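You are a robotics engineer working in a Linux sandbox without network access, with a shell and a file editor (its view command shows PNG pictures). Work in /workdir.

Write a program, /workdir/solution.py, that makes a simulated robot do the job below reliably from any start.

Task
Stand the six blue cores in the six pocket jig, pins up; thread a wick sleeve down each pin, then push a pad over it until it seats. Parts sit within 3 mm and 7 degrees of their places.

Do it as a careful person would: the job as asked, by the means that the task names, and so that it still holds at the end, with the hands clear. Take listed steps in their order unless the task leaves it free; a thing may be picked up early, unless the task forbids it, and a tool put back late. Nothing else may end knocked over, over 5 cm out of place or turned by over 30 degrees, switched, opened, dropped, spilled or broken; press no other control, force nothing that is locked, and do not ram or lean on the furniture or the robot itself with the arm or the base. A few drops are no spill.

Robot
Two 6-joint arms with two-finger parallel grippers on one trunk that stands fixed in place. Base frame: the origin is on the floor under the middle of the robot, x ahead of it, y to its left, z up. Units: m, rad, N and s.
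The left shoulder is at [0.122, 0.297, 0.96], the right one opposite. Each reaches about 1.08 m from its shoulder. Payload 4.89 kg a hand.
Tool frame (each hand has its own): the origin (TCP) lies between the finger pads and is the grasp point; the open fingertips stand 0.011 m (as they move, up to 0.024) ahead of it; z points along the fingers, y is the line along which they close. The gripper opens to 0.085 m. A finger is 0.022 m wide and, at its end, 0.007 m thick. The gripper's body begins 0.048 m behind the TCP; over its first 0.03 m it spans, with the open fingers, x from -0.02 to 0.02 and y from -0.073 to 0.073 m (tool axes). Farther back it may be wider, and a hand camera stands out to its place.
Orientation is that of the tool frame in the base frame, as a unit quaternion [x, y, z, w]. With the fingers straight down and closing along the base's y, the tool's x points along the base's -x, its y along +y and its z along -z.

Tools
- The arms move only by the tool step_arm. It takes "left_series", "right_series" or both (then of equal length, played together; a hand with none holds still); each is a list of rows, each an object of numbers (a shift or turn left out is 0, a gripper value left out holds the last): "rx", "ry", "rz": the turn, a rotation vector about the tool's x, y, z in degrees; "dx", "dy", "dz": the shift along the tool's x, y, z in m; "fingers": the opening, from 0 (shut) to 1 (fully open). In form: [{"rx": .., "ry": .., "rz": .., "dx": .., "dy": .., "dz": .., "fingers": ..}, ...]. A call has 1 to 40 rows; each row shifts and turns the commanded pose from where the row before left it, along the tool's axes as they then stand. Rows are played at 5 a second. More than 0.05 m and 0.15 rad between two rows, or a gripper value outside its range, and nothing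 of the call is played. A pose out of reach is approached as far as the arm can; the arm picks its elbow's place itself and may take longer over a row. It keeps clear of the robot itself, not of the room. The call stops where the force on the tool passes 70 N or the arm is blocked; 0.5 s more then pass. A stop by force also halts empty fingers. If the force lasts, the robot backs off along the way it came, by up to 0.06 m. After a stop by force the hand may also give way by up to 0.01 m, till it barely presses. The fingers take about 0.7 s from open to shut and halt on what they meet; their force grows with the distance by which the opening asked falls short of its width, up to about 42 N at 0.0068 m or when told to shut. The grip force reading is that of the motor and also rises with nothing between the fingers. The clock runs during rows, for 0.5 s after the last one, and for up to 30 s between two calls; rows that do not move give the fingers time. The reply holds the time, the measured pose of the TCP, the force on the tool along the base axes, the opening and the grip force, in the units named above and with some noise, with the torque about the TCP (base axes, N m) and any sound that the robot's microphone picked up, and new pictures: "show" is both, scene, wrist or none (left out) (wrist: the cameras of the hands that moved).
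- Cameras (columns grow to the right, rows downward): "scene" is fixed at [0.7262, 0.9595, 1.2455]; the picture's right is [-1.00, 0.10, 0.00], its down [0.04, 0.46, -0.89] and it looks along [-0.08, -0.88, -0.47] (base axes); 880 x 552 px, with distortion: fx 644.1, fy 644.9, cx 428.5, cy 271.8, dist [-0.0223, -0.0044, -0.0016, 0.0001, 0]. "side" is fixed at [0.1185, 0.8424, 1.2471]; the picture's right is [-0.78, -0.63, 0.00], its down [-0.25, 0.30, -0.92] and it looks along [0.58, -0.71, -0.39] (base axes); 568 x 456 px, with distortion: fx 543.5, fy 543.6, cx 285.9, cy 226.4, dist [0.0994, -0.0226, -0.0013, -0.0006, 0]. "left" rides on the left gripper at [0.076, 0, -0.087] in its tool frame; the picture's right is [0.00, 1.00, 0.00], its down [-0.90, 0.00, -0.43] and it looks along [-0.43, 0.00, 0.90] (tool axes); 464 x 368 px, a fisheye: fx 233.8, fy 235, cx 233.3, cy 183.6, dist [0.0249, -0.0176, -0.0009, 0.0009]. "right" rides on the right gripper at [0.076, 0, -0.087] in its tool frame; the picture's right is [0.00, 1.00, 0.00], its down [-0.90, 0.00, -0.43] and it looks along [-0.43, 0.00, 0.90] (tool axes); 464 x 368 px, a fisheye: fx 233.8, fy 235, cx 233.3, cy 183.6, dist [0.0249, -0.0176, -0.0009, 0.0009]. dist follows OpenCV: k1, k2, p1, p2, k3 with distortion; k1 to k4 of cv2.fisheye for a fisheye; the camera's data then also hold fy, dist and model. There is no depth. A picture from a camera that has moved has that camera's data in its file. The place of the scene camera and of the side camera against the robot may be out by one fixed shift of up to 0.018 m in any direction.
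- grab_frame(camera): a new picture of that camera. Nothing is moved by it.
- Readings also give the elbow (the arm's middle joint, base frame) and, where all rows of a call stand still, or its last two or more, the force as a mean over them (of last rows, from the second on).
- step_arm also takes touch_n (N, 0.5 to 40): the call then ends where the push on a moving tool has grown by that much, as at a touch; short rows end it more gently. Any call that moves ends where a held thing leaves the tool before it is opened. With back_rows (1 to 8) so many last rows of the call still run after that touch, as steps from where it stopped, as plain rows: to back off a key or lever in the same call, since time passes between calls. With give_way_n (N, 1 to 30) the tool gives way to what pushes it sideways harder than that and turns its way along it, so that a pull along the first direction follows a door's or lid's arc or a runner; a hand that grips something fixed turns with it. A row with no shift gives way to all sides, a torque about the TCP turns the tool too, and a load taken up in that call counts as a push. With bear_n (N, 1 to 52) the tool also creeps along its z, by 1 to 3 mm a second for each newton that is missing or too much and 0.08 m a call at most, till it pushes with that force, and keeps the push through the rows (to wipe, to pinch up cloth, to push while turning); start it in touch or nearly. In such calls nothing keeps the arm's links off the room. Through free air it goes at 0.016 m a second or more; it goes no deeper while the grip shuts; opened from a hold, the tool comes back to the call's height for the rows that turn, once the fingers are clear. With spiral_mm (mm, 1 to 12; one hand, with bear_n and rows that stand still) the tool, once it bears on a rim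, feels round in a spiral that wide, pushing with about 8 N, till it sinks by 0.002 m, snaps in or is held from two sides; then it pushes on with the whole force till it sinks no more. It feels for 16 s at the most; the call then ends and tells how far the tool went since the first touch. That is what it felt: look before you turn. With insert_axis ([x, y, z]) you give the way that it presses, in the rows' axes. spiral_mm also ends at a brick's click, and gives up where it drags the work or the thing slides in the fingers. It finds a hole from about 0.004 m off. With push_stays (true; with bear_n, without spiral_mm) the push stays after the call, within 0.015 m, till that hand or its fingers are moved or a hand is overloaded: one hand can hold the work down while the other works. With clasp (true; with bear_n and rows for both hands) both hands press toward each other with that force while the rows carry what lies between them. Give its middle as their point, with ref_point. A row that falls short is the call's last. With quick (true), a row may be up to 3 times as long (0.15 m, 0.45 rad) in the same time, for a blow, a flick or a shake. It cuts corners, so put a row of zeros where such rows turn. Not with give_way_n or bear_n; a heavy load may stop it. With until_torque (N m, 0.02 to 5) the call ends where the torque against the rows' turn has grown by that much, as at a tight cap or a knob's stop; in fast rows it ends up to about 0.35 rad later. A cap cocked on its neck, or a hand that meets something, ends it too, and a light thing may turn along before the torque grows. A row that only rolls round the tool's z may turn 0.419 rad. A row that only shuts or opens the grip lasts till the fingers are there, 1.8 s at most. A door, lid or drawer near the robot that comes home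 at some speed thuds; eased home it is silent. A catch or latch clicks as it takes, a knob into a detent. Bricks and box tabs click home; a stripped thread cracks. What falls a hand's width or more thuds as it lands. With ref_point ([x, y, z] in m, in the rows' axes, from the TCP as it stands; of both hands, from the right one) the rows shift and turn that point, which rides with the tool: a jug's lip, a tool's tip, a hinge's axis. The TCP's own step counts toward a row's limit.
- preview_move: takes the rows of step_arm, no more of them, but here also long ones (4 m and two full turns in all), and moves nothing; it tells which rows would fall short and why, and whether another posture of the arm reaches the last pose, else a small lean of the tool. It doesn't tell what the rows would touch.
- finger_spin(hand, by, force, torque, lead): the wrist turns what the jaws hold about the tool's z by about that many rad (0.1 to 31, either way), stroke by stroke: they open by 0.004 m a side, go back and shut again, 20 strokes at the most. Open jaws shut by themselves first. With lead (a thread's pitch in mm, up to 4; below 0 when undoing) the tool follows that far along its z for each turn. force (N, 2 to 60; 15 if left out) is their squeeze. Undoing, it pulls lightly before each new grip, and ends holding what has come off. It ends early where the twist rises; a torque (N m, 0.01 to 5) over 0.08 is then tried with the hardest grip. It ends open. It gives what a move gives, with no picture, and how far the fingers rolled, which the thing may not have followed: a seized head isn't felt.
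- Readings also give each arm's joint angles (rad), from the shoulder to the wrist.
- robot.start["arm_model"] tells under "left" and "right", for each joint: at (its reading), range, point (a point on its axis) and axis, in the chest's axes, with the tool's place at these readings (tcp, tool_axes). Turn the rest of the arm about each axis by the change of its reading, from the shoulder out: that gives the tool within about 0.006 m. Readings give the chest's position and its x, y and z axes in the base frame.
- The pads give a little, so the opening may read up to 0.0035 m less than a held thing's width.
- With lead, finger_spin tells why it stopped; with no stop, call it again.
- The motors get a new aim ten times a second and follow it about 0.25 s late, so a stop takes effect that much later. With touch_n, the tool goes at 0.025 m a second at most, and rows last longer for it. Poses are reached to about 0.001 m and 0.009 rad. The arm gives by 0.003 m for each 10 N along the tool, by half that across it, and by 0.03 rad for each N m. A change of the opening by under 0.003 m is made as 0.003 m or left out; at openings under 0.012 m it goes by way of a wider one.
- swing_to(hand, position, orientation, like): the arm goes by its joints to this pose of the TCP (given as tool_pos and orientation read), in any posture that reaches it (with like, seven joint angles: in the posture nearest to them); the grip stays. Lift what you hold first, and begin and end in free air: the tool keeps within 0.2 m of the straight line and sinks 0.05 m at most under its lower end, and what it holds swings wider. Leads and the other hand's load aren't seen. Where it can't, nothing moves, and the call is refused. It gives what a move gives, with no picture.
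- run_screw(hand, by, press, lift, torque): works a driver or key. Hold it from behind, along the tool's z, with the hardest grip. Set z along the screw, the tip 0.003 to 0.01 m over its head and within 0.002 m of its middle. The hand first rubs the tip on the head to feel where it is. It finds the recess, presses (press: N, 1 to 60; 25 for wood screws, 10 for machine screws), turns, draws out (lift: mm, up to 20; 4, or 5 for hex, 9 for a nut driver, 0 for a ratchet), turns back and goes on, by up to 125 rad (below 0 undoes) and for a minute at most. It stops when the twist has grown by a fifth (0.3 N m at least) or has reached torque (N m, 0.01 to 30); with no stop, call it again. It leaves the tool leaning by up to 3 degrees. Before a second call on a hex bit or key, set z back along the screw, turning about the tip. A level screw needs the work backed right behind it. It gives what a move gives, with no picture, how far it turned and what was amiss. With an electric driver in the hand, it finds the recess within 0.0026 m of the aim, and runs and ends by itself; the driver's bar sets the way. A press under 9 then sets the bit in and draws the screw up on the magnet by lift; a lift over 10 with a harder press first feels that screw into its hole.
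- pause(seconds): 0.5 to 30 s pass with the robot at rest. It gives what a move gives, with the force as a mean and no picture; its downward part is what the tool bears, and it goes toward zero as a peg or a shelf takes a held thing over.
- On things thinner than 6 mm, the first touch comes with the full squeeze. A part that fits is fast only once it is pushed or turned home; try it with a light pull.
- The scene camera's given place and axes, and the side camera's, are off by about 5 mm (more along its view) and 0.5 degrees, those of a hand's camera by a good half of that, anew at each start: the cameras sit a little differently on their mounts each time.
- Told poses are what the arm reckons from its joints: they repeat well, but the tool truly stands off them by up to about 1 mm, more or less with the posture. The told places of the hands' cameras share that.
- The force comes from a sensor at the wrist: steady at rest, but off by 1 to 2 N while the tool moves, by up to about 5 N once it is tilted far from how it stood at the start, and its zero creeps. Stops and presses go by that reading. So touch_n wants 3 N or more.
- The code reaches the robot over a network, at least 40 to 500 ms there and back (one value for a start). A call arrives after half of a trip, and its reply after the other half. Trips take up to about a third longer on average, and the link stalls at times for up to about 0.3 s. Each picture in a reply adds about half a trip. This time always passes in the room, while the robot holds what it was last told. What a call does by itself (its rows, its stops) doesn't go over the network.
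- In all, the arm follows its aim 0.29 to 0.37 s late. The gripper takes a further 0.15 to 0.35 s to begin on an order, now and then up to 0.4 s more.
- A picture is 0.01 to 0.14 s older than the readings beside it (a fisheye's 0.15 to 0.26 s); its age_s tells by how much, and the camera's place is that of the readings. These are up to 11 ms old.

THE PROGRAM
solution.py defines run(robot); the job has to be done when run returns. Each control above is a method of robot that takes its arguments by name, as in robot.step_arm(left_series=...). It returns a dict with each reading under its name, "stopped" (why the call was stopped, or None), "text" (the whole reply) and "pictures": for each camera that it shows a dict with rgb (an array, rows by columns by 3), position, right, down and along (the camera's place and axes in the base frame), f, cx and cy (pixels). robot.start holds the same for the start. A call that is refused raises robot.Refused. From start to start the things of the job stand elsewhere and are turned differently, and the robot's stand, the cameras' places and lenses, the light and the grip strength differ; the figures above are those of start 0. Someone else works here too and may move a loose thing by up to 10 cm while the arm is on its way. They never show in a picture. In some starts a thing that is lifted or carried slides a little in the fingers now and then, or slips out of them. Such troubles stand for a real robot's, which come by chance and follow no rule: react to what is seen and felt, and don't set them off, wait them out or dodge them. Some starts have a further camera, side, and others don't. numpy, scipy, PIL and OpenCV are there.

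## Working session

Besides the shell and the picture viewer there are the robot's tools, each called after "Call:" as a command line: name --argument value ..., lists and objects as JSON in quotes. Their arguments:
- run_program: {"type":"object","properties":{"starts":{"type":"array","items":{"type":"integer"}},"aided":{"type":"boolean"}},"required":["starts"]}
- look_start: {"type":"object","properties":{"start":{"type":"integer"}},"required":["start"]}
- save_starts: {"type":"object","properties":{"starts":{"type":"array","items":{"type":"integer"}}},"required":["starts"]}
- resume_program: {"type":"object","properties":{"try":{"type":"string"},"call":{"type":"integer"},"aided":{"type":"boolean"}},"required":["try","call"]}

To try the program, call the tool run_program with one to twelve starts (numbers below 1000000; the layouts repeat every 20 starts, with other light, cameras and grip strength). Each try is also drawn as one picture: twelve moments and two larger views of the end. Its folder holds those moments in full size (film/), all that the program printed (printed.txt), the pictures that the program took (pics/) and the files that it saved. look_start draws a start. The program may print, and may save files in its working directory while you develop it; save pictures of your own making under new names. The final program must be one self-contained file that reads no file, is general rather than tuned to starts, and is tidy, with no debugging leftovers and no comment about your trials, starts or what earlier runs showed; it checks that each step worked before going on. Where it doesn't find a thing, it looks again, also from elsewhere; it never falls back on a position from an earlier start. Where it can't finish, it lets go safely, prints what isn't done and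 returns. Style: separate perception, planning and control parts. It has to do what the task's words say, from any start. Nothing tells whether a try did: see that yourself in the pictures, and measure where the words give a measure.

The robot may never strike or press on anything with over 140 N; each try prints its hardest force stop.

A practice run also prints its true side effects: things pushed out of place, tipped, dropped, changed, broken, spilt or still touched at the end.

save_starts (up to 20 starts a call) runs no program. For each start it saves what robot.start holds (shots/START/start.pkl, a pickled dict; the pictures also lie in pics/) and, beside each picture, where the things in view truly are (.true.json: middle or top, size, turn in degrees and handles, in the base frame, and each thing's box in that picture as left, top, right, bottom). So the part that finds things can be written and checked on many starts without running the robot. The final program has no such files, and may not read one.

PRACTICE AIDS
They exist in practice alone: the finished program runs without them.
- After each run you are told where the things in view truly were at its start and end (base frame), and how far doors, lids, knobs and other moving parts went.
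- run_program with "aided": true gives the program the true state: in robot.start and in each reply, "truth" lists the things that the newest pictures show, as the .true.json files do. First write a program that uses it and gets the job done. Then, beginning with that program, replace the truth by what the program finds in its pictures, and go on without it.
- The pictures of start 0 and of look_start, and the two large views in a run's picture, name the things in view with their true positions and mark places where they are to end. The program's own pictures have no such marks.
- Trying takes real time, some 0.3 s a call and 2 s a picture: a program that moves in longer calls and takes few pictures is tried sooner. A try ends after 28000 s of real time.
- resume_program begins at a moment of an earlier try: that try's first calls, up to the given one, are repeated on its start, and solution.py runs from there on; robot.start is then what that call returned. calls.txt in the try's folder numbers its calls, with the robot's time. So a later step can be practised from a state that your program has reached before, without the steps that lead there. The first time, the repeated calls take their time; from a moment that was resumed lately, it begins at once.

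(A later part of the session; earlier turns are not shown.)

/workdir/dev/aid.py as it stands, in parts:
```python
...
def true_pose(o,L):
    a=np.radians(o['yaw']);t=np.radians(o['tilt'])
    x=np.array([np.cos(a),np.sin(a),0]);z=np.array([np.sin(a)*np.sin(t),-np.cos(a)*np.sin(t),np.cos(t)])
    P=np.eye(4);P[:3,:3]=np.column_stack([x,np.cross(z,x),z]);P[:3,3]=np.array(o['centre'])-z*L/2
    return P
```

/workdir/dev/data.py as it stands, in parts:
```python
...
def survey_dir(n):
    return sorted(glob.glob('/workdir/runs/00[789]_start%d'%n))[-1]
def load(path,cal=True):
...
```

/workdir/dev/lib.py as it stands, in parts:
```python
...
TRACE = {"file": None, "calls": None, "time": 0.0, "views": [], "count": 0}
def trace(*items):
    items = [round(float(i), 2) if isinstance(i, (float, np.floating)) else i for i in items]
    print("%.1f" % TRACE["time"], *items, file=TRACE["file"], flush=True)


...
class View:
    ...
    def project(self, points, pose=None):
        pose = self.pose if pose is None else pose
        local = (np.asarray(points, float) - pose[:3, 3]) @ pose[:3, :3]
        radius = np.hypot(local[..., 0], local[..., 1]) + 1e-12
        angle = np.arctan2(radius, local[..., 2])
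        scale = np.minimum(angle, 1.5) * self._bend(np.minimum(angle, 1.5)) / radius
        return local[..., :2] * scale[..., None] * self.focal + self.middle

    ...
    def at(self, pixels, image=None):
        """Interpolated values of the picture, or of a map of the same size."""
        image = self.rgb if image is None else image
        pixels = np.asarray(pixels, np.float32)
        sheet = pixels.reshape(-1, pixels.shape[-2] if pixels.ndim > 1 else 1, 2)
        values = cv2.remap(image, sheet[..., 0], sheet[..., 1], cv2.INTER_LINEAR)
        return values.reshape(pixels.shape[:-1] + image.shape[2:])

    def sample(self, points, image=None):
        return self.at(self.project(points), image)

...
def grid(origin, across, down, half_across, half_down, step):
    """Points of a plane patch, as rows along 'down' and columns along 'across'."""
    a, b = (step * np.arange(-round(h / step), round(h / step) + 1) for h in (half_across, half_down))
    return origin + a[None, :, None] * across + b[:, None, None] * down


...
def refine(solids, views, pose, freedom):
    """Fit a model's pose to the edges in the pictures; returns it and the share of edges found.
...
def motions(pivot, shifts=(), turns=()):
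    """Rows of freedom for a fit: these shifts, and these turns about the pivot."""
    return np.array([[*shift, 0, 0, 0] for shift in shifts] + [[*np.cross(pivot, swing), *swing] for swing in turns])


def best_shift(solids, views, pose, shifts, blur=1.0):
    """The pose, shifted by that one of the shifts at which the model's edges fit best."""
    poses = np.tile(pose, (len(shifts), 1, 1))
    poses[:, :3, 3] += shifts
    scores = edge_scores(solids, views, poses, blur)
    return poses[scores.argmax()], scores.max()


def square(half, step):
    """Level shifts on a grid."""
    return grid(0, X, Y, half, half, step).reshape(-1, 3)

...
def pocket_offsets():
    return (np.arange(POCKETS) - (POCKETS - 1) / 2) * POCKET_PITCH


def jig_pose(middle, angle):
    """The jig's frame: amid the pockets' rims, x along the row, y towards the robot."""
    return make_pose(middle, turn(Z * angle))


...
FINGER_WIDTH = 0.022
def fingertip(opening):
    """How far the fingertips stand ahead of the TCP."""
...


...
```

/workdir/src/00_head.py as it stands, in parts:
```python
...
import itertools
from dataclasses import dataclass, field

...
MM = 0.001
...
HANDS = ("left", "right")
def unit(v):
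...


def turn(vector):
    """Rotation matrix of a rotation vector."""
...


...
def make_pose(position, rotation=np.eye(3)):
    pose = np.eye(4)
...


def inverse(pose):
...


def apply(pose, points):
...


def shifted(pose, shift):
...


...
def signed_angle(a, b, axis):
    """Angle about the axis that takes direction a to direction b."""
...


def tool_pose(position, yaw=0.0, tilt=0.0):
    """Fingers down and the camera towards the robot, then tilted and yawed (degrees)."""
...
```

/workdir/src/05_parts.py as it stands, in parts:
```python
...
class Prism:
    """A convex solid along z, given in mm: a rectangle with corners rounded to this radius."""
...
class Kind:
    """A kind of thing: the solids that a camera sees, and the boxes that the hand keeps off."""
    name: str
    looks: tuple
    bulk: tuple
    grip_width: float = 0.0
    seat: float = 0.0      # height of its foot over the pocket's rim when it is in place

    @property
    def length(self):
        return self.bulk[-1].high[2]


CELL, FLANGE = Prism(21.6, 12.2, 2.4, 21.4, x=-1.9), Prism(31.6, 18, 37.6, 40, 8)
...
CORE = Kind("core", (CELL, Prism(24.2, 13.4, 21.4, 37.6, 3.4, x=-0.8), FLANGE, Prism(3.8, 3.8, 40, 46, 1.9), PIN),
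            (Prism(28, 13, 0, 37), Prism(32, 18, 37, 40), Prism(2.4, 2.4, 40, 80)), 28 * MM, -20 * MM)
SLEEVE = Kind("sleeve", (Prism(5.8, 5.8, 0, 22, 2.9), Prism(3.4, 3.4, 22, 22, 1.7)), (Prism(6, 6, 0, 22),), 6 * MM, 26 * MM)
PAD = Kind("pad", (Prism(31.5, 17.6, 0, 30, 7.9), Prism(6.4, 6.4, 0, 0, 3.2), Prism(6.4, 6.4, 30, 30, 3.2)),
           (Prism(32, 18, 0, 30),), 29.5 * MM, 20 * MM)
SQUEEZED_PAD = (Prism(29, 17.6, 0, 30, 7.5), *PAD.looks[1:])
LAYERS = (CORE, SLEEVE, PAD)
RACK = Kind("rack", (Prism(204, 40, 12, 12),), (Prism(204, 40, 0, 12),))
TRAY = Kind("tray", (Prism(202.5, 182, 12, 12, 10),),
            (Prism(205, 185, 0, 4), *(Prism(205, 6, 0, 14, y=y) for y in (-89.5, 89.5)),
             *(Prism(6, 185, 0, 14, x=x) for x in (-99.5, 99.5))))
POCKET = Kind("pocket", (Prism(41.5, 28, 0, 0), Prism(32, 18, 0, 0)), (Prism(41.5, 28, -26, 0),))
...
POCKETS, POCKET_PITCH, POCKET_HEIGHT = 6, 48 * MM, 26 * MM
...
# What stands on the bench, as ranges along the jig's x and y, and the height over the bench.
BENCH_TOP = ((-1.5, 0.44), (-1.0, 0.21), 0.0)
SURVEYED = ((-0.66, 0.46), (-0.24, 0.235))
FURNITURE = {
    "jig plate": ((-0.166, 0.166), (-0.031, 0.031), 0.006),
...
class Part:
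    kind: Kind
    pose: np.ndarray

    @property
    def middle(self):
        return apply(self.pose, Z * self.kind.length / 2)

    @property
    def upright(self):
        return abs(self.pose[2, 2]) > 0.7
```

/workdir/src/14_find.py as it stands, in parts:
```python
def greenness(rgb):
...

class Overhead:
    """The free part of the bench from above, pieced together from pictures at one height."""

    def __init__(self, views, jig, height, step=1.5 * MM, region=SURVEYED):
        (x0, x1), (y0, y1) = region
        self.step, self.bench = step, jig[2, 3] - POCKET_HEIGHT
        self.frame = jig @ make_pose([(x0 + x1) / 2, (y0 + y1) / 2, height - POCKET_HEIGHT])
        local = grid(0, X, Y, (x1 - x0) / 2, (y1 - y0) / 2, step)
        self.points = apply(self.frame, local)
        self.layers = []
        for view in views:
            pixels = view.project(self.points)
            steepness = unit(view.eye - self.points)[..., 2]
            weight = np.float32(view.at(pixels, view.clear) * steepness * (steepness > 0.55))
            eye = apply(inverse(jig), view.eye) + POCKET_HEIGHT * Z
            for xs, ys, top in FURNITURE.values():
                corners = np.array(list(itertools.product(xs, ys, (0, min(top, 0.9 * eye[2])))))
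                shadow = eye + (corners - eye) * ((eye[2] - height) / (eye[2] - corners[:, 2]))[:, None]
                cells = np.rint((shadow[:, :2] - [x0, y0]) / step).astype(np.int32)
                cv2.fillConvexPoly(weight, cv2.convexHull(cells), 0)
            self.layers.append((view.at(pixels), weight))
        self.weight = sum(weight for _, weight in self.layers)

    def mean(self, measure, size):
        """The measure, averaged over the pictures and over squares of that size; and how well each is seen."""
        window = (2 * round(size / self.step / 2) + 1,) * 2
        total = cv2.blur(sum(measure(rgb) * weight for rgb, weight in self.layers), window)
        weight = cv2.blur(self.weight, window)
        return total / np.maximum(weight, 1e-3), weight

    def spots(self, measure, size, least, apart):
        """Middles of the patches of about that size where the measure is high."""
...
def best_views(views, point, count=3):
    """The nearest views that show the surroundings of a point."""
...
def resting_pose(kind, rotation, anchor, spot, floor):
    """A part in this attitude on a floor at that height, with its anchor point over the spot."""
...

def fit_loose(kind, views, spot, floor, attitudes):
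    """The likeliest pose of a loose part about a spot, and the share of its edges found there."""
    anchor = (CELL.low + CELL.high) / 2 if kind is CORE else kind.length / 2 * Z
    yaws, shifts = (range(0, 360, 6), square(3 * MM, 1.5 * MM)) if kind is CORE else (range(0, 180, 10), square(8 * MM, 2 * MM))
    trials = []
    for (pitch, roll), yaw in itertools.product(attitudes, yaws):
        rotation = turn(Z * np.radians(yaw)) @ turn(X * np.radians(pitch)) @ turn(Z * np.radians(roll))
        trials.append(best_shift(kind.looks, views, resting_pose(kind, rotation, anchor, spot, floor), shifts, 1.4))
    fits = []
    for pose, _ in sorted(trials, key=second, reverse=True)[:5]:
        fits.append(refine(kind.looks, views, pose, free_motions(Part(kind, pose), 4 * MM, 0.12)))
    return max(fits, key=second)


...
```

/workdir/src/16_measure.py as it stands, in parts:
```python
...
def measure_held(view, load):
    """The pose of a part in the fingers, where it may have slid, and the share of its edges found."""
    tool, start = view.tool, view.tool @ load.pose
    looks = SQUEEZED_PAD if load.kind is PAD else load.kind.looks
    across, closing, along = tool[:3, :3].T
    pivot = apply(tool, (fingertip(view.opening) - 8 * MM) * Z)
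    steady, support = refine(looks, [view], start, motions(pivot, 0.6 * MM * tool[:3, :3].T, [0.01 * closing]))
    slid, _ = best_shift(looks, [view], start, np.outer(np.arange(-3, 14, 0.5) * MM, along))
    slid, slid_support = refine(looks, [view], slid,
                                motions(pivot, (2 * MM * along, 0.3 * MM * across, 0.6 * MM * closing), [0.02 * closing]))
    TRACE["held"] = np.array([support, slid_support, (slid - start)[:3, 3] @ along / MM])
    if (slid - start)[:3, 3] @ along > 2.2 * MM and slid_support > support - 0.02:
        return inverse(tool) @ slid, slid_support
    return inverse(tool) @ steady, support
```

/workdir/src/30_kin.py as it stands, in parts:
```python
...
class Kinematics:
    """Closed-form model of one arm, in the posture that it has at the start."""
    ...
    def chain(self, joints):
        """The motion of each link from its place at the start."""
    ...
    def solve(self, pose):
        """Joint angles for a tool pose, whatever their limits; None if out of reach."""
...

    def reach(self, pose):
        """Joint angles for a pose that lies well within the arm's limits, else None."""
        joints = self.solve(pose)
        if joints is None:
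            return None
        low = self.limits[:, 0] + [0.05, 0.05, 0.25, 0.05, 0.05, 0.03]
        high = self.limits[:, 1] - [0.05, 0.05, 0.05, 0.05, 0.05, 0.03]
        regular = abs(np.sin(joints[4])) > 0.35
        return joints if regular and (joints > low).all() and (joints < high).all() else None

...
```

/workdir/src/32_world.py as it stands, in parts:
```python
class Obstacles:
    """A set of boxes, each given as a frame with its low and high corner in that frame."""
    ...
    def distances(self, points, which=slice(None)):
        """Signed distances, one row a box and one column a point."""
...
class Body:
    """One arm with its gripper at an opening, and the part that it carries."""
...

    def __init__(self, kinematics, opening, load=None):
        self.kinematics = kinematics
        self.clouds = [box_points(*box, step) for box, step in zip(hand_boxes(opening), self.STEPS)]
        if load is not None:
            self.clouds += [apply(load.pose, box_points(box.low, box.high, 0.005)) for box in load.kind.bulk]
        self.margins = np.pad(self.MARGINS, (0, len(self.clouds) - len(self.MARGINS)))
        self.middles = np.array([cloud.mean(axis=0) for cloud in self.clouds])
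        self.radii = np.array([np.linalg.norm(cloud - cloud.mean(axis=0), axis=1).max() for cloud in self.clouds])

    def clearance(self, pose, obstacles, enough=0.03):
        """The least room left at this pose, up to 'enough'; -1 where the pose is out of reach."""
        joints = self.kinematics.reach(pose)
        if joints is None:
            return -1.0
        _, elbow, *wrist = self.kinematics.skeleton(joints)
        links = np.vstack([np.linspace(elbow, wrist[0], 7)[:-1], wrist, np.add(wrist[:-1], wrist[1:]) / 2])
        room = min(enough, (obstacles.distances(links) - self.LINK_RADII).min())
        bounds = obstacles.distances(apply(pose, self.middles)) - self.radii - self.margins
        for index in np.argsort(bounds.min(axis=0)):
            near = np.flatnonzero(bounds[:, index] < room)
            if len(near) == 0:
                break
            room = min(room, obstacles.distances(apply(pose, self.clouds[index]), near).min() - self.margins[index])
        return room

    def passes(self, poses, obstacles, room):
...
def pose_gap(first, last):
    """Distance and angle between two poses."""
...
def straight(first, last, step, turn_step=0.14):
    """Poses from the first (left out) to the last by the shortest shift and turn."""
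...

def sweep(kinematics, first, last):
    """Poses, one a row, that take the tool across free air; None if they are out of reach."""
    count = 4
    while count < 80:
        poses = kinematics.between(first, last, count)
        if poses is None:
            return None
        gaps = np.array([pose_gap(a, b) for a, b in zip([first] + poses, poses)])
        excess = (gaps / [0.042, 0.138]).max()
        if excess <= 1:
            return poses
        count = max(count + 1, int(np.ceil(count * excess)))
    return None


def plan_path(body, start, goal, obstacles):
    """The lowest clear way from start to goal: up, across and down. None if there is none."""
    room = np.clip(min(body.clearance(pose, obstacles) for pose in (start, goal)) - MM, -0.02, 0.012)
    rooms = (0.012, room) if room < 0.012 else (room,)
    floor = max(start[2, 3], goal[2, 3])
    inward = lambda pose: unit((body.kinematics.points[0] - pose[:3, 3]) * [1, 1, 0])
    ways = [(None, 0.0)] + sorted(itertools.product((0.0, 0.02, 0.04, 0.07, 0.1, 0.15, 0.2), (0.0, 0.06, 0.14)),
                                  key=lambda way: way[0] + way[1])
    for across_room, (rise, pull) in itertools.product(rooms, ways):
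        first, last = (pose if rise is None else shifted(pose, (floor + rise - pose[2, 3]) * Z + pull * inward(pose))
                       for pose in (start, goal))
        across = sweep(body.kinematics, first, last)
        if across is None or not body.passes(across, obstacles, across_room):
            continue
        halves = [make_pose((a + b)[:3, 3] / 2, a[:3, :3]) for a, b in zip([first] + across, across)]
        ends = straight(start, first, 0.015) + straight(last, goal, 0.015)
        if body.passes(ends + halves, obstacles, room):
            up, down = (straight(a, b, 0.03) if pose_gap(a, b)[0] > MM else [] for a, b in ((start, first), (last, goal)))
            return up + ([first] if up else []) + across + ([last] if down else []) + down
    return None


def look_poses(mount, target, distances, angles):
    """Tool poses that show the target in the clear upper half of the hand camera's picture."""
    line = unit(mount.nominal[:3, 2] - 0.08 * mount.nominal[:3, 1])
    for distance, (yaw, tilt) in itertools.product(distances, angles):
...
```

```bash
cd /workdir && mkdir -p old/src_017 && cp src/*.py old/src_017/ && python3 - <<'EOF'
import re
def sub(path, old, new, count=1):
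    t=open(path).read()
    assert old in t,(path,old)
    open(path,'w').write(t.replace(old,new,count))

# ---- parts
sub('src/05_parts.py','''    grip_width: float = 0.0
    seat: float = 0.0      # height''','''    width: float = 0.0     # between the jaws
    seat: float = 0.0      # height''')
sub('src/05_parts.py','''(Prism(32, 18, 0, 30),), 29.5 * MM, 20 * MM)
SQUEEZED_PAD = (Prism(29, 17.6, 0, 30, 7.5), *PAD.looks[1:])
LAYERS = (CORE, SLEEVE, PAD)
''','''(Prism(32, 18, 0, 30),), 32 * MM, 20 * MM)
LAYERS = (CORE, SLEEVE, PAD)
SQUEEZED_PAD = (Prism(30, 17.6, 0, 30, 7.7), *PAD.looks[1:])
LIT_PAD_TOP = (Prism(32.7, 18.8, 30, 30, 8.5),)       # a bright face shows a little larger than it is
RACKED_SLEEVE = (Prism(5.8, 5.8, 7, 22, 2.9), SLEEVE.looks[1])
RACK_HOLES = [np.array([(index - 2.5) * 34, 0, 5]) * MM for index in range(6)]
''')
sub('src/05_parts.py','''    pose: np.ndarray

    @property
    def middle''','''    pose: np.ndarray
    inspected: bool = False

    @property
    def middle''')
sub('src/05_parts.py','''        return abs(self.pose[2, 2]) > 0.7
''','''        return abs(self.pose[2, 2]) > 0.7

    @property
    def boxes(self):
        return [(self.pose, box.low, box.high) for box in self.kind.bulk]
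''')
sub('src/05_parts.py','''FURNITURE = {''','''TRUNK = ((-0.15, -0.40, 0.0), (0.13, 0.40, 1.05))
FURNITURE = {''')

# ---- overhead
t=open('src/14_find.py').read()
a=t.index('class Overhead:');b=t.index('    def mean(self')
t=t[:a]+'''class Overhead:
    """The bench from above, pieced together from pictures at one height; 'screens' are boxes that hide it."""

    def __init__(self, views, jig, screens, height, step=1.5 * MM):
        (x0, x1), (y0, y1) = SURVEYED
        self.step, self.bench = step, jig[2, 3] - POCKET_HEIGHT
        self.frame = jig @ make_pose([(x0 + x1) / 2, (y0 + y1) / 2, height - POCKET_HEIGHT])
        self.points = apply(self.frame, grid(0, X, Y, (x1 - x0) / 2, (y1 - y0) / 2, step))
        self.layers = []
        for view in views:
            pixels = view.project(self.points)
            steepness = unit(view.eye - self.points)[..., 2]
            weight = np.float32(view.at(pixels, view.clear) * steepness * (steepness > 0.55))
            eye = apply(inverse(self.frame), view.eye)
            for frame, low, high in screens:
                corners = apply(inverse(self.frame) @ frame, list(itertools.product(*zip(low, high))))
                corners[:, 2] = np.clip(corners[:, 2], -height, 0.9 * eye[2])
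                shadow = eye + (corners - eye) * (eye[2] / (eye[2] - corners[:, 2]))[:, None]
                cells = np.rint((shadow[:, :2] + [(x1 - x0) / 2, (y1 - y0) / 2]) / step).astype(np.int32)
                cv2.fillConvexPoly(weight, cv2.convexHull(cells), 0)
            self.layers.append((view.at(pixels), weight))
        self.weight = sum(weight for _, weight in self.layers)

'''+t[b:]
a=t.index('def fit_loose(')
t=t[:a]+'''def level_motions(part, shift, swing):
    return motions(part.middle, shift * np.eye(3)[:2], [swing * Z])


def free_motions(part, shift, swing):
    return motions(part.middle, shift * np.eye(3), swing * np.eye(3))


def anchor_of(kind):
    """The point of a part by which its colour gives it away."""
    return (CELL.low + CELL.high) / 2 if kind is CORE else kind.length / 2 * Z


def resting_trials(kind, views, spot, floor, attitudes):
    """The few poses about a spot, in these attitudes (pitch and roll), that fit the pictures best."""
    if kind is CORE:
        yaws, shifts = range(0, 360, 6), square(3 * MM, 1.5 * MM)
    else:
        yaws, shifts = range(0, 180, 10), square(8 * MM, 2 * MM if kind is PAD else MM)
    trials = []
    for (pitch, roll), yaw in itertools.product(attitudes, yaws):
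        rotation = turn(Z * np.radians(yaw)) @ turn(X * np.radians(pitch)) @ turn(Z * np.radians(roll))
        pose = resting_pose(kind, rotation, anchor_of(kind), spot, floor)
        trials.append(best_shift(kind.looks, views, pose, shifts, 1.4))
    return [Part(kind, pose) for pose, _ in sorted(trials, key=second, reverse=True)[:4]]


def fit_loose(kind, views, spot, floor, close=False):
    """The likeliest pose of a loose part about a spot, and the share of its edges found there.

    It is taken to rest flat on the floor unless a tilted pose fits clearly better.
    """
    trials = resting_trials(kind, views, spot, floor, FLAT_ATTITUDES[kind])
    flat = max((refine(kind.looks, views, trial.pose, level_motions(trial, 4 * MM, 0.12)) for trial in trials), key=second)
    if close and kind is PAD:
        trials += resting_trials(kind, views, spot, floor, LEANING_ATTITUDES)
    free = max((refine(kind.looks, views, trial.pose, free_motions(trial, 4 * MM, 0.15)) for trial in trials), key=second)
    TRACE["fit"] = np.array([flat[1], free[1], np.degrees(pose_gap(flat[0], free[0])[1]), (Part(kind, free[0]).middle - Part(kind, flat[0]).middle)[2] * 1000])
    return free if free[1] > flat[1] + 0.05 else flat


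def refit(part, views, search):
    """A loose part's pose, corrected by a small level shift, and the share of its edges found."""
    looks = RACKED_SLEEVE if part.kind is SLEEVE and part.upright else part.kind.looks
    pose, _ = best_shift(looks, views, part.pose, square(search, MM / 2))
    return refine(looks, views, pose, level_motions(Part(part.kind, pose), 1.5 * MM, 0.03))


def fit_closely(part, views, floor):
    if part.kind is SLEEVE and part.upright:
        return refit(part, views, 4 * MM)
    return fit_loose(part.kind, views, apply(part.pose, anchor_of(part.kind)), floor, close=True)


def find_racked(views, rack):
    """The sleeves that stand in the rack."""
    found = []
    for hole in RACK_HOLES:
        sleeve = Part(SLEEVE, rack.pose @ make_pose(hole))
        near = best_views(views, sleeve.middle)
        if near:
            sleeve.pose, support = refit(sleeve, near, 4 * MM)
            trace("  racked", support, tint(sleeve, near))
            if support > FAINT_FIT and tint(sleeve, near) < 0.2:
                found.append(sleeve)
    return found


def tint(sleeve, views):
    """How much greener than white a sleeve's place looks, as a share of the brightness."""
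    axis = apply(sleeve.pose, np.outer(np.linspace(10, 20, 6) * MM, Z))
    colours = np.array([view.sample(axis) for view in views])
    return np.median(greenness(colours) / np.maximum(colours[..., 1], 1))


def find_loose(kind, overhead, views, floor_under, known=()):
    """Parts of one kind that lie about, the likeliest first; 'known' are things already accounted for."""
    fits = []
    for spot in overhead.spots(*SIGNATURES[kind]):
        near = best_views(views, spot)
        if near and all(np.linalg.norm((spot - part.middle)[:2]) > part.kind.length for part in known):
            fits.append(fit_loose(kind, near, spot, floor_under(spot)))
            trace("  spot", kind.name, spot * 1000, TRACE["fit"])
    found = []
    for pose, support in sorted(fits, key=second, reverse=True):
        part = Part(kind, pose)
        if support > FAINT_FIT and all(np.linalg.norm(part.middle - other.middle) > 14 * MM for other in found):
            found.append(part)
    return found
'''
t=t.replace('''class Overhead:''','''# How a part shows from above: its colour, the size of that patch, the colour's least share, the spacing.
SIGNATURES = {CORE: (blueness, 15 * MM, 0.3, 20 * MM), SLEEVE: (paleness, 4 * MM, 0.5, 12 * MM),
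              PAD: (paleness, 21 * MM, 0.55, 27 * MM)}
FLAT_ATTITUDES = {CORE: [(86, 0), (86, 180)], SLEEVE: [(90, 0)], PAD: [(90, 0), (0, 0)]}
LEANING_ATTITUDES = [(75, 0), (105, 0), (90, 20), (90, -20)]
FAINT_FIT, CLEAR_FIT = 0.3, 0.38      # shares of a model's edges that suggest a part, and that show it


class Overhead:''',1)
open('src/14_find.py','w').write(t)

t=open('src/16_measure.py').read()
t+='''

def fit_seated(kind, views, pocket):
    """The pose of a core or pad in a pocket, where it may stand too high or turned, and its share of edges."""
    looks, yaws = (CORE.looks[1:], (0, 180)) if kind is CORE else (PAD.looks[:1], range(0, 180, 10))
    shifts = grid(16 * MM * Z, pocket[:3, 0], 2 * Z, 2 * MM, 8.5 * MM, 0.5 * MM).reshape(-1, 3)
    trials = [best_shift(looks, views, pocket @ make_pose(kind.seat * Z, turn(Z * np.radians(yaw))), shifts) for yaw in yaws]
    return max((refine(looks, views, pose, motions(pose[:3, 3], (0.7 * MM * X, 0.7 * MM * Y, 2 * MM * Z), [0.08 * Z]))
                for pose, _ in sorted(trials, key=second, reverse=True)[:3]), key=second)


def pad_yaw(view, pocket, height):
    """By how much a pad with its foot at that height is turned against its pocket, from a steep view."""
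    trials = [best_shift(LIT_PAD_TOP, [view], pocket @ make_pose(height * Z, turn(Z * np.radians(yaw))),
                         square(2.5 * MM, MM / 2)) for yaw in range(0, 180, 6)]
    pose, support = max((refine(LIT_PAD_TOP, [view], pose, level_motions(Part(PAD, pose), 1.5 * MM, 0.1))
                         for pose, _ in sorted(trials, key=second, reverse=True)[:3]), key=second)
    trace("  pad top", support)
    yaw = signed_angle(pocket[:3, 0], pose[:3, 0], Z)
    return (yaw + np.pi / 2) % np.pi - np.pi / 2 if support > CLEAR_FIT else None


def sleeve_share(view, pocket):
    """Near 1 if the stem over a pocket has edges as far apart as a sleeve's, near 0 if as a bare pin's."""
    step = MM / 4
    across = unit(np.cross(Z, view.eye - pocket[:3, 3]))
    patch = view.sample(grid(apply(pocket, 38 * MM * Z), across, Z, 6 * MM, 8 * MM, step))
    light = patch.sum(axis=-1, keepdims=True) + 30
    hues = np.dstack([patch / light, 0.1 * np.log(light)])
    edges = np.median(np.linalg.norm(np.gradient(hues, axis=1), axis=-1), axis=0)
    middles = len(edges) // 2 + np.arange(-6, 7)
    wide, narrow = (np.minimum(edges[middles - half], edges[middles + half]).max()
                    for half in (round(3.2 * MM / step), round(1.3 * MM / step)))
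    return wide / max(wide + narrow, 1e-9)
'''
t=t.replace("@ along > 2.2 * MM and slid_support > support - 0.02","@ along > 2.2 * MM and slid_support > support")
open('src/16_measure.py','w').write(t)

# ---- kinematics
t=open('src/30_kin.py').read()
a=t.index('    def reach(self')
t=t[:a]+'''    def reach(self, pose, reserve=1.0):
        """Joint angles for a pose that lies within the arm's limits with some reserve, else None."""
        joints = self.solve(pose)
        if joints is None:
            return None
        low = self.limits[:, 0] + reserve * np.array([0.08, 0.08, 0.3, 0.08, 0.08, 0.08])
        high = self.limits[:, 1] - reserve * 0.08
        regular = abs(np.sin(joints[4])) > 0.25 + 0.1 * reserve
        return joints if regular and (joints > low).all() and (joints < high).all() else None

    def forward(self, joints):
        return self.chain(joints)[-1] @ self.tool
'''
open('src/30_kin.py','w').write(t)

t=open('src/32_world.py').read()
t=t.replace('''    def __init__(self, kinematics, opening, load=None):
        self.kinematics = kinematics
''','''    def __init__(self, kinematics, opening, load=None, reserve=1.0):
        self.kinematics, self.reserve = kinematics, reserve
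''').replace("joints = self.kinematics.reach(pose)","joints = self.kinematics.reach(pose, self.reserve)")
a=t.index('def sweep(')
t=t[:a]+'''def sweep(kinematics, first, last):
    """Poses, one a row, that take the tool across free air with all joints turning evenly."""
    ends, count = [kinematics.solve(pose) for pose in (first, last)], 2
    while True:
        poses = [kinematics.forward(joints) for joints in np.linspace(*ends, count + 1)]
        excess = (np.array([pose_gap(a, b) for a, b in zip(poses, poses[1:])]) / [0.042, 0.135]).max()
        if excess <= 1:
            return poses[1:-1] + [last]
        count = max(count + 1, int(np.ceil(count * excess)))


def exits(body, pose, obstacles):
    """Poses that a straight move up, and perhaps towards the shoulder, reaches without less room; with their cost."""
    room = np.clip(body.clearance(pose, obstacles) - MM, -0.02, 0.01)
    inward = unit((body.kinematics.points[0] - pose[:3, 3]) * [1, 1, 0])
    found = []
    for rise, pull in itertools.product((0.0, 0.02, 0.045, 0.075, 0.11, 0.15, 0.2), (0.0, 0.05, 0.12)):
        end = shifted(pose, rise * Z + pull * inward)
        if body.passes(straight(pose, end, 0.012)[::-1], obstacles, room):
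            found.append((rise + 1.5 * pull, end, body.clearance(end, obstacles)))
    return found


def plan_path(body, start, goal, obstacles):
    """A low and clear way from start to goal, one pose a row: up, across and down. None if there is none."""
    pairs = sorted(itertools.product(exits(body, start, obstacles), exits(body, goal, obstacles)),
                   key=lambda pair: pair[0][0] + pair[1][0])
    for room, ((up, first, first_room), (down, last, last_room)) in itertools.product((0.011, 0.005), pairs):
        if min(first_room, last_room) < room:
            continue
        across = sweep(body.kinematics, first, last)
        halves = [make_pose((a + b)[:3, 3] / 2, a[:3, :3]) for a, b in zip([first] + across, across)]
        if body.passes(across, obstacles, room) and body.passes(halves, obstacles, room / 2):
            before = straight(start, first, 0.025) + [first] * 2 if up else []
            after = [last] * 2 + straight(last, goal, 0.025) if down else []
            return before + across + after
    return None


def look_poses(mount, target, distances, angles, lead):
    """Tool poses (yaw and tilt in degrees) that show the target by the slope 'lead' over the picture's middle."""
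    line = unit(mount.nominal[:3, 2] - lead * mount.nominal[:3, 1])
    for distance, (yaw, tilt) in itertools.product(distances, angles):
        pose = tool_pose(0, yaw, tilt)
        yield shifted(pose, target - apply(pose, mount.nominal[:3, 3] + distance * line))
'''
open('src/32_world.py','w').write(t)
EOF
cat > src/34_plan.py <<'EOF'


class World:
    """What is known of the bench: the jig, the holders, the loose parts and what stands in the pockets."""

    def __init__(self, jig):
        self.jig = jig
        self.loose, self.holders = [], {}
        self.stacks = [[] for _ in range(POCKETS)]

    @property
    def bench(self):
        """The jig's frame, down on the bench."""
        return shifted(self.jig, -POCKET_HEIGHT * Z)

    def pocket(self, index):
        return self.jig @ make_pose(pocket_offsets()[index] * X)

    def waiting(self, kind):
        """The pockets in which a part of this kind comes next."""
        return [index for index, stack in enumerate(self.stacks) if len(stack) == LAYERS.index(kind)]

    def furniture(self):
        return [(self.bench, (xs[0], ys[0], -0.1), (xs[1], ys[1], top)) for xs, ys, top in FURNITURE.values()]

    def seated(self):
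        return [box for stack in self.stacks for part in stack for box in part.boxes]

    def fixtures(self):
        xs, ys = BENCH_TOP
        boxes = [(self.bench, (xs[0], ys[0], -0.1), (xs[1], ys[1], 0)), *self.furniture()]
        for part in [Part(POCKET, self.pocket(index)) for index in range(POCKETS)] + list(self.holders.values()):
            boxes += part.boxes
        return boxes

    def obstacles(self, without=None):
        loose = [box for part in self.loose if part is not without for box in part.boxes]
        return Obstacles([(np.eye(4), *TRUNK), *self.fixtures(), *self.seated(), *loose])

    def floor_under(self, point):
        """Height of what a thing lying there rests on."""
        tops = [self.bench[2, 3]]
        for frame, low, high in self.fixtures():
            local = apply(inverse(frame), point)[:2]
            if (local > low[:2]).all() and (local < high[:2]).all():
                tops.append(frame[2, 3] + high[2])
        return max(tops)


HOVER, RETREAT = 40 * MM, 45 * MM
RELEASE_OPENING = {CORE: 35 * MM, SLEEVE: 16 * MM, PAD: 35 * MM}
ENTRY_HEIGHT = {CORE: 14 * MM, SLEEVE: 74 * MM, PAD: 72 * MM}      # of a part's foot over the rim, before it goes down
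HALF_TURN = make_pose(0, turn(Z * np.pi))


@dataclass
class Grasp:
    """A way to take a loose part: with which hand, where the tool stands in the part's frame, how wide it opens."""
    hand: str
    part: Part
    tool: np.ndarray
    width: float
    opening: float

    @property
    def pose(self):
        return self.part.pose @ self.tool


@dataclass
class Transfer:
    """A grasp and the pose at which the part is let go: in a pocket, or on the bench if that is None."""
    grasp: Grasp
    goal: np.ndarray
    pocket: int = None


def slanted_grip(kind, degrees, camera_high, lying):
    """The tool in a part's frame: it comes from the +y side, at that angle to the part's axis.

    The fingertips hold the part low, clear of what it lies on and of a core's flange. Once the part
    stands, the camera is over the tool's axis or under it.
    """
    sine, cosine = np.sin(np.radians(degrees)), np.cos(np.radians(degrees))
    if kind is CORE:
        lowest, height = -5.5, min(20, 36 - 11.55 * cosine / sine - 11 * sine)
    elif kind is PAD:
        lowest, height = -6.5, 15 - 5.4 * cosine
    else:
        lowest, height = -2.0, 11 - 5 * cosine if lying else 11 + 8 * sine
    tips = np.array([0, lowest + 11 * abs(cosine) if lying else 0, height]) * MM
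    along = -cosine * Z - sine * Y
    across = (sine * Z - cosine * Y) * (1 if camera_high else -1)
    return make_pose(tips - fingertip(kind.width) * along, np.column_stack([across, np.cross(along, across), along]))


def grip_frames(part):
    """Frames, in the part's own, that serve as well: +y up if it lies, +z up if it stands."""
    ends = [np.eye(4)]
    if part.kind is not CORE:
        ends.append(make_pose(part.kind.length * Z, turn(Y * np.pi)))
    if part.kind is SLEEVE:
        first = signed_angle(part.pose[:3, 1], -X if part.upright else Z, part.pose[:3, 2])
        rolls = np.radians((0, 20, -20, 45, -45, 90, -90) if part.upright else [0])
        frames = [make_pose(0, turn(Z * (first + roll))) @ end for roll in rolls for end in ends]
    else:
        frames = [side @ end for side in (np.eye(4), HALF_TURN) for end in ends]
    return [frame for frame in frames if (part.pose @ frame)[2, 2 if part.upright else 1] > 0]


def seating_grips(part):
    """Grips from which a part can be put in its place, the best first: the frame gripped, and the tool in it."""
    if part.upright:
        leans, cameras = (0, 10, 20) if part.kind is SLEEVE else (20, 30, 10, 40), (False,)
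    else:
        leans, cameras = (45, 50, 40, 55, 35), (False, True)
    for lean, camera_high, frame in itertools.product(leans, cameras, grip_frames(part)):
        yield frame, slanted_grip(part.kind, lean, camera_high, not part.upright)


def shifting_grips(part):
    """Grips from above that only serve to lay a part elsewhere: the tool in the part's frame, and the width."""
    crosswise = make_pose(PAD.length / 2 * Z, turn(Y * np.pi / 2)) @ make_pose(-PAD.length / 2 * Z)
    ways = [(np.eye(4), part.kind.width)]
    if part.kind is PAD and not part.upright:
        ways.append((crosswise, PAD.length))
    leans = (0, 15, 30) if part.upright else (90, 75, 105, 60, 120, 45, 135)
    for (way, width), lean, camera_high, frame in itertools.product(ways, leans, (False, True), grip_frames(part)):
        yield frame @ way @ slanted_grip(part.kind, lean, camera_high, not part.upright), width


def release_height(kind, tool):
    """Height of a part's foot over the pocket's rim at which a tool, standing so in its frame, lets go."""
    if kind is not CORE:
        return kind.seat + 3.2 * MM
    lowest_corner = apply(tool, fingertip(kind.width) * Z)[2] - FINGER_WIDTH / 2 * abs(tool[2, 0])
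    return -min(7 * MM, lowest_corner - 2.5 * MM)


class Planner:
    """Chooses hands, grips and poses that the arms can reach without touching anything."""

    MARGINS = ((5 * MM, 1.8 * MM), (2.5 * MM, 0.6 * MM))      # gap at each open finger, least room round the hand

    def __init__(self, world, kinematics):
        self.world, self.kinematics = world, kinematics
        self.failed, self.bodies = [], {}

    def body(self, hand, opening):
        key = hand, round(opening / MM)
        if key not in self.bodies:
            self.bodies[key] = Body(self.kinematics[hand], opening)
        return self.bodies[key]

    def hands_for(self, point):
        """The hands, that on the point's side first."""
        return HANDS if point[1] > 0.02 else HANDS[::-1]

    def has_failed(self, pose):
        gaps = (pose_gap(pose, other) for other in self.failed)
        return any(distance < 8 * MM and angle < 0.06 for distance, angle in gaps)

    def can_grasp(self, grasp, obstacles, room):
        poses = [shifted(grasp.pose, height * Z) for height in (0, HOVER, 0.3 * HOVER)]
        return self.body(grasp.hand, grasp.opening).passes(poses, obstacles, room) and not self.has_failed(grasp.pose)

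    def seat_for(self, hand, kind, tool, pockets, obstacles):
        """A pocket and the pose in it for a frame held with the tool standing so in it; None if there is none."""
        body, height = self.body(hand, RELEASE_OPENING[kind]), release_height(kind, tool)
        yaws = (0, 20, -20, 45, -45) if kind is SLEEVE else (0,)
        for yaw, index in itertools.product(yaws, pockets):
            goal = self.world.pocket(index) @ make_pose(height * Z, turn(Z * np.radians(yaw)))
            pose = goal @ tool
            poses = [pose, shifted(pose, (ENTRY_HEIGHT[kind] - height) * Z), shifted(pose, -RETREAT * pose[:3, 2])]
            if body.passes(poses, obstacles, 0.5 * MM) and not self.has_failed(pose):
                return index, goal
        return None

    def seating(self, part, without=None):
        """A transfer that puts the part in its place, in the farthest pocket that waits for one; or None."""
        obstacles, seats = self.world.obstacles(without), {}
        pockets = sorted(self.world.waiting(part.kind),
                         key=lambda index: -np.linalg.norm(self.world.pocket(index)[:3, 3] - part.middle))
        for (gap, room), hand in itertools.product(self.MARGINS, self.hands_for(part.middle)):
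            for frame, tool in seating_grips(part):
                grasp = Grasp(hand, part, frame @ tool, part.kind.width, part.kind.width + 2 * gap)
                if self.can_grasp(grasp, obstacles, room):
                    key = hand, tool.tobytes()
                    if key not in seats:
                        seats[key] = self.seat_for(hand, part.kind, tool, pockets, obstacles)
                    if seats[key]:
                        return Transfer(grasp, seats[key][1] @ inverse(frame), seats[key][0])
        return None

    def free_spots(self, near, obstacles):
        """Places on the bench before the jig with room all round, the nearest first."""
        spots = apply(self.world.bench, grid(np.array([-0.05, 0.11, 0]), X, Y, 0.4, 0.06, 0.02).reshape(-1, 3))
        room = obstacles.distances(spots + 5 * MM * Z)
        room = np.where((obstacles.middles[:, 2] + obstacles.halves[:, 2] > spots[0, 2] + MM)[:, None], room, 1).min(axis=0)
        chosen = []
        for index in np.argsort(np.linalg.norm(spots - near, axis=1) - 4 * np.minimum(room, 0.07)):
            if room[index] > 0.035 and all(np.linalg.norm(spots[index] - spot) > 0.05 for spot in chosen):
                chosen.append(spots[index])
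        return chosen

    def shifting(self, part):
        """A transfer that lays the part where, and turned so that, it can then be seated; or None."""
        kind, obstacles, others = part.kind, self.world.obstacles(), self.world.obstacles(part)
        pitch = 0 if part.upright else FLAT_ATTITUDES[kind][0][0]
        frame = grip_frames(part)[0]
        for gap, room in self.MARGINS:
            grasps = [Grasp(hand, part, tool, width, width + 2 * gap)
                      for tool, width in shifting_grips(part) for hand in self.hands_for(part.middle)]
            grasps = [grasp for grasp in grasps if self.can_grasp(grasp, obstacles, room)]
            for spot in self.free_spots(part.middle, others) if grasps else ():
                for yaw in (-90, -60, -120, -30, -150, 90, 60, 120, 30, 150, 0, 180):
                    rotation = turn(Z * np.radians(yaw)) @ turn(X * np.radians(pitch))
                    laid = Part(kind, resting_pose(kind, rotation, kind.length / 2 * Z, spot, spot[2]) @ inverse(frame))
                    grasp = next((grasp for grasp in grasps if self.can_grasp(replace(grasp, part=laid), others, room)), None)
                    if grasp and self.seating(laid, without=part):
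                        return Transfer(grasp, laid.pose)
        return None

    def over_pad(self, index, height, opening, angles, hands):
        """A hand and a pose with the fingertips' middle over a pocket at that height; None if there is none."""
        obstacles = Obstacles([*self.world.fixtures(), *(box for part in self.world.loose for box in part.boxes)])
        for (yaw, tilt), hand in itertools.product(angles, hands):
            pose = make_pose(0, turn(Y * np.radians(tilt)) @ tool_pose(0, yaw)[:3, :3])
            pose = shifted(pose, apply(self.world.pocket(index), height * Z) - fingertip(opening) * pose[:3, 2])
            if self.body(hand, opening).passes([shifted(pose, rise * Z) for rise in (-10 * MM, HOVER)], obstacles, MM):
                return hand, pose
        return None

    def viewpoint(self, hand, opening, poses):
        """The first of the poses that the hand can take with room to spare, or None."""
        body, obstacles = self.body(hand, opening), self.world.obstacles()
        return next((pose for pose in poses if body.clearance(pose, obstacles, 0.012) >= 0.012), None)
EOF
python3 - <<'EOF'
t=open('/workdir/src/05_parts.py').read()
t=t.replace("BENCH_TOP = ((-1.5, 0.44), (-1.0, 0.21), 0.0)","BENCH_TOP = ((-1.5, 0.44), (-1.0, 0.21))")
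open('/workdir/src/05_parts.py','w').write(t)
t=open('/workdir/src/00_head.py').read()
t=t.replace("from dataclasses import dataclass, field","from dataclasses import dataclass, field, replace")
open('/workdir/src/00_head.py','w').write(t)
EOF
python3 dev/build.py
cat > dev/t_plan.py <<'EOF'
import sys,time;sys.path.insert(0,'/workdir/dev')
from data import *
from aid import *
Ls=pickle.load(open('/workdir/dev/layouts.pkl','rb'))
K={'blue core':CORE,'long wick sleeve':SLEEVE,'bored pad':PAD}
def world_of(n):
    J={h:c[2] for h,c in pickle.load(open(survey_dir(n)+'/log.pkl','rb'))['cal'].items()};j=np.round(J['left'][:3,3]/0.01)*0.01;j[2]=0.786
    W=World(jig_pose(j,np.pi/2))
    W.loose=[Part(K[o['name']],true_pose(o,K[o['name']].length)) for o in Ls[n] if o['name'] in K]
    C=sorted([p for p in W.loose if p.kind is CORE],key=lambda p:p.pose[0,2])
    mid=np.mean([p.middle for p in C],0);a=np.arctan2(*(np.mean([p.middle for p in C[:3]],0)-mid)[1::-1])
    W.holders['tray']=Part(TRAY,make_pose([*mid[:2],0.76],turn(Z*a)))
    S=[p for p in W.loose if p.kind is SLEEVE];mid=np.mean([p.middle for p in S],0)
    W.holders['rack']=Part(RACK,make_pose([*mid[:2],0.76],S[0].pose[:3,:3]))
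    return W
if __name__=='__main__':
  for n in map(int,sys.argv[1:]) if len(sys.argv)>1 else range(20):
    W=world_of(n);st=pickle.load(open('shots/%d/start.pkl'%n,'rb'));kin={h:Kinematics(st,h) for h in HANDS}
    P=Planner(W,kin);line=[];t0=time.time()
    for kind in LAYERS:
      line.append('|')
      while W.waiting(kind):
        C=sorted([p for p in W.loose if p.kind is kind],key=lambda p:-p.middle[1])
        T=next(filter(None,map(P.seating,C)),None) or next(filter(None,map(P.shifting,C)),None)
        if T is None: line.append('STUCK%s'%[(apply(inverse(W.bench),p.middle)*1000).round() for p in C]);break
        g=T.grasp;p=g.part;lean=np.degrees(np.arccos(abs(g.tool[2,2])))
        tool=T.goal@g.tool;above=shifted(tool,Z*(0.04 if T.pocket is None else ENTRY_HEIGHT[kind]-(T.goal[2,3]-0.786) if T.goal[2,2]>0 else 0.049))
        path=plan_path(Body(kin[g.hand],g.width,Part(kind,inverse(g.tool)),0.3),shifted(g.pose,Z*HOVER),above,W.obstacles(p))
        line.append('%s%s:%d%s%s%s'%(g.hand[0],'S' if T.pocket is None else T.pocket,round(lean),'h' if tool[2,0]>0.05 else '','!' if g.opening-g.width<0.008 else '','' if path else 'NOPATH'))
        if T.pocket is None: p.pose=T.goal
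        else: W.loose.remove(p);W.stacks[T.pocket].append(Part(kind,W.pocket(T.pocket)@make_pose(Z*kind.seat)))
    pr=[P.over_pad(i,0.05,0.008,[(0,0),(0,-8),(0,-16)],HANDS) for i in range(6)]
    sq=[P.over_pad(i,0.038,0.034,[(y,t) for t in(0,-8,-16) for y in(90,-90)],HANDS) for i in range(6)]
    f=lambda o:'-' if o is None else o[0][0]+'%d'%round(np.degrees(np.arccos(-o[1][2,2])))
    print(n,W.jig[0,3].round(2),' '.join(line),'| press',*map(f,pr),'sq',*map(f,sq),'%.0fs'%(time.time()-t0),flush=True)
EOF
(python3 dev/t_plan.py 0 1 2 3 4 5 6 7 8 9 > /tmp/a.txt 2>&1 &  python3 dev/t_plan.py 10 11 12 13 14 15 16 17 18 19 > /tmp/b.txt 2>&1; wait); cat /tmp/a.txt /tmp/b.txt
```

```text
0 0.84 | l0:55! l1:45h l2:45 l3:55! l5:55! lS:75h! l4:45 | l0:0 l1:0 l5:0 l4:0 l3:0 l2:0 | r4:45 r3:45 r2:45 r1:45 STUCK[] | press l0 l0 l0 l0 l0 l0 sq l0 l0 l0 l0 l0 l0 5s
1 0.79 | l0:55h! l2:55! l1:45h l3:50 l4:55! l5:55! | l0:0 l1:0 l5:0 l4:0 r3:0 r2:0 | r5:45 r4:45 r3:45 r2:45 rS:90h r1:45h STUCK[array([-194.,  -17.,    9.])] | press l0 l0 l0 l0 l0 l0 sq l0 l0 l0 l0 l0 l0 6s
2 0.74 | l0:55! l1:45h l2:45 l3:55h! l5:55! lS:75h! l4:45h | l5:0 r4:0 r3:0 r2:0 r1:0 r0:0 | l0:45 l1:45 l2:45 r5:45 STUCK[] | press l0 l0 l0 l0 l0 l0 sq l0 l0 l0 l0 l0 l0 5s
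3 0.79 | l0:55! l5:55! l1:45 l2:45 lS:90h! r3:45 lS:90! l4:45 | l0:0 l1:0 l5:0 l4:0 l3:0 l2:0 | l0:45 r5:45 r4:45h rS:90h r3:45h STUCK[] | press l0 l0 l0 l0 l0 l0 sq l0 l0 l0 l0 l0 l0 6s
4 0.79 | l0:55! l1:45 l2:45 l4:55! l3:55h! lS:90h! r5:45 | l0:0 l1:0 l5:0 l4:0 r3:0 r2:0 | l0:45 r5:45h r4:45 r3:45 STUCK[] | press l0 l0 l0 l0 l0 l0 sq l0 l0 l0 l0 l0 l0 5s
5 0.79 | l0:55h! l1:55! l2:45h l3:45 l4:55! lS:90h! r5:45 | l0:0 l1:0 l5:0 l4:0 r3:0 r2:0 | r5:45 r4:45h r3:45 r2:45 STUCK[] | press l0 l0 l0 l0 l0 l0 sq l0 l0 l0 l0 l0 l0 5s
6 0.89 | l0:55! l1:45 l2:55h! lS:90! l3:45 lS:75h l4:40h lS:75 l5:45 | l3:0 l5:0 l4:0 l1:10 r0:10 r2:20 | l0:45 l5:45 r4:45 r3:45 r2:45 r1:45 | press r8 r8 l8 l8 l0 l0 sq r8 r8 l8 l0 l0 l0 6s
7 0.84 | l0:55! l1:45h l2:45 l3:55! l4:55! lS:90h! r5:45 | l1:0 l2:0 l5:0 l4:0 r0:0 r3:10 | l4:45h l0:55h r5:45 r3:45 STUCK[] | press r0 l0 l0 l0 l0 l0 sq r0 l0 l0 l0 l0 l0 5s
8 0.69 | l0:55! l1:55! l2:45 l3:45 l4:55! lS:90h! l5:40h | l0:0 l5:0 l4:0 r3:0 r2:0 r1:0 | l0:45 l5:45 r4:45 r3:45 r2:45 STUCK[array([-179.,  -36.,    9.])] | press l0 l0 l0 l0 l0 l0 sq l0 l0 l0 l0 l0 l0 6s
9 0.89 | l0:55! l1:45h l2:55 l5:55! lS:90h! l3:40h STUCK[array([375., -17.,  13.])] | l2:0 l3:0 l5:0 l0:10 l1:10 | r3:45 r2:45 r1:45 lS:90h l5:45 STUCK[] | press r8 l8 l0 l0 l0 l0 sq r8 l8 l0 l0 l0 l0 5s
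10 0.79 | l1:55! l0:45h l2:50 l3:55! lS:90h! l4:45 STUCK[array([244., -96.,  13.])] | l0:0 l1:0 l4:0 l3:0 r2:0 | l0:45! r4:45 r3:45 r2:45h r1:45 | press l0 l0 l0 l0 l0 l0 sq l0 l0 l0 l0 l0 l0 5s
11 0.69 | l0:55! l1:50 l2:45 l3:55! l4:55! STUCK[array([ 324., -103.,   13.])] | l0:0 l1:0 l4:0 r3:0 r2:0 | l0:45 r4:45 r3:45 r2:45 STUCK[] | press l0 l0 l0 l0 l0 l0 sq l0 l0 l0 l0 l0 l0 4s
12 0.74 | l1:55! l2:55! l0:45 l3:45 l4:55! lS:90h! r5:45 | l0:0 l1:0 l2:0 l5:0 l4:0 l3:0 | r5:45 r4:45 r3:45 lS:90 r2:45 STUCK[] | press l0 l0 l0 l0 l0 l0 sq l0 l0 l0 l0 l0 l0 5s
13 0.84 | l0:55! l1:55! l2:45 l3:45 l4:55! lS:90h! r5:45 | l1:0 l2:0 l5:0 l4:0 l3:0 r0:0 | l0:45 r5:45 r4:45 r3:45 STUCK[] | press r0 l0 l0 l0 l0 l0 sq r0 l0 l0 l0 l0 l0 5s
14 0.74 | l0:55! l1:45 l2:45 l5:55! lS:90h! r3:45 lS:90h! r4:45 | l0:0 l1:0 l2:0 l5:0 l4:0 l3:0 | l5:45 r4:45 r3:45 r2:45 lS:90h l0:45 rS:90h r1:45h | press l0 l0 l0 l0 l0 l0 sq l0 l0 l0 l0 l0 l0 7s
15 0.79 | l0:55! l1:55! l2:45 l3:45 l4:55! lS:90h! l5:45 | l0:0 l1:0 l5:0 l4:0 l3:0 l2:0 | l0:45 r5:45 r4:45 r3:45 STUCK[] | press l0 l0 l0 l0 l0 l0 sq l0 l0 l0 l0 l0 l0 5s
16 0.84 | l0:55! l1:45h l2:50 l3:55! lS:90h! r4:45 STUCK[array([347., -50.,  13.])] | l0:0 l4:0 l3:0 l2:0 l1:0 | l4:45 r3:45 r2:45 r1:45 rS:90h r0:45h | press l0 l0 l0 l0 l0 l0 sq l0 l0 l0 l0 l0 l0 5s
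17 0.69 | l1:55! l0:50 l2:45 l4:55! l3:55h! lS:90h! l5:45 | l0:0 l1:0 l2:0 l5:0 l4:0 r3:0 | r5:45 r4:45 r3:45 r2:45 r1:45h STUCK[array([-42., -65.,   9.])] | press l0 l0 l0 l0 l0 l0 sq l0 l0 l0 l0 l0 l0 6s
18 0.84 | l0:55! l1:45h l2:45 l3:55! l4:55! lS:75h! r5:45 | l0:0 l5:0 l4:0 l3:0 r2:10 r1:10 | l0:45 r5:45 r4:45 r3:45 r2:45 rS:90h r1:45 | press l0 l0 l0 l0 l0 l0 sq l0 l0 l0 l0 l0 l0 7s
19 0.79 | l0:55! l1:55! l2:45 l3:45 l4:55! lS:90h! l5:45 | l0:0 l1:0 l5:0 l4:0 r3:0 r2:0 | r5:45 r4:45 r3:45 lS:90 l0:45 STUCK[] | press l0 l0 l0 l0 l0 l0 sq l0 l0 l0 l0 l0 l0 5s
```

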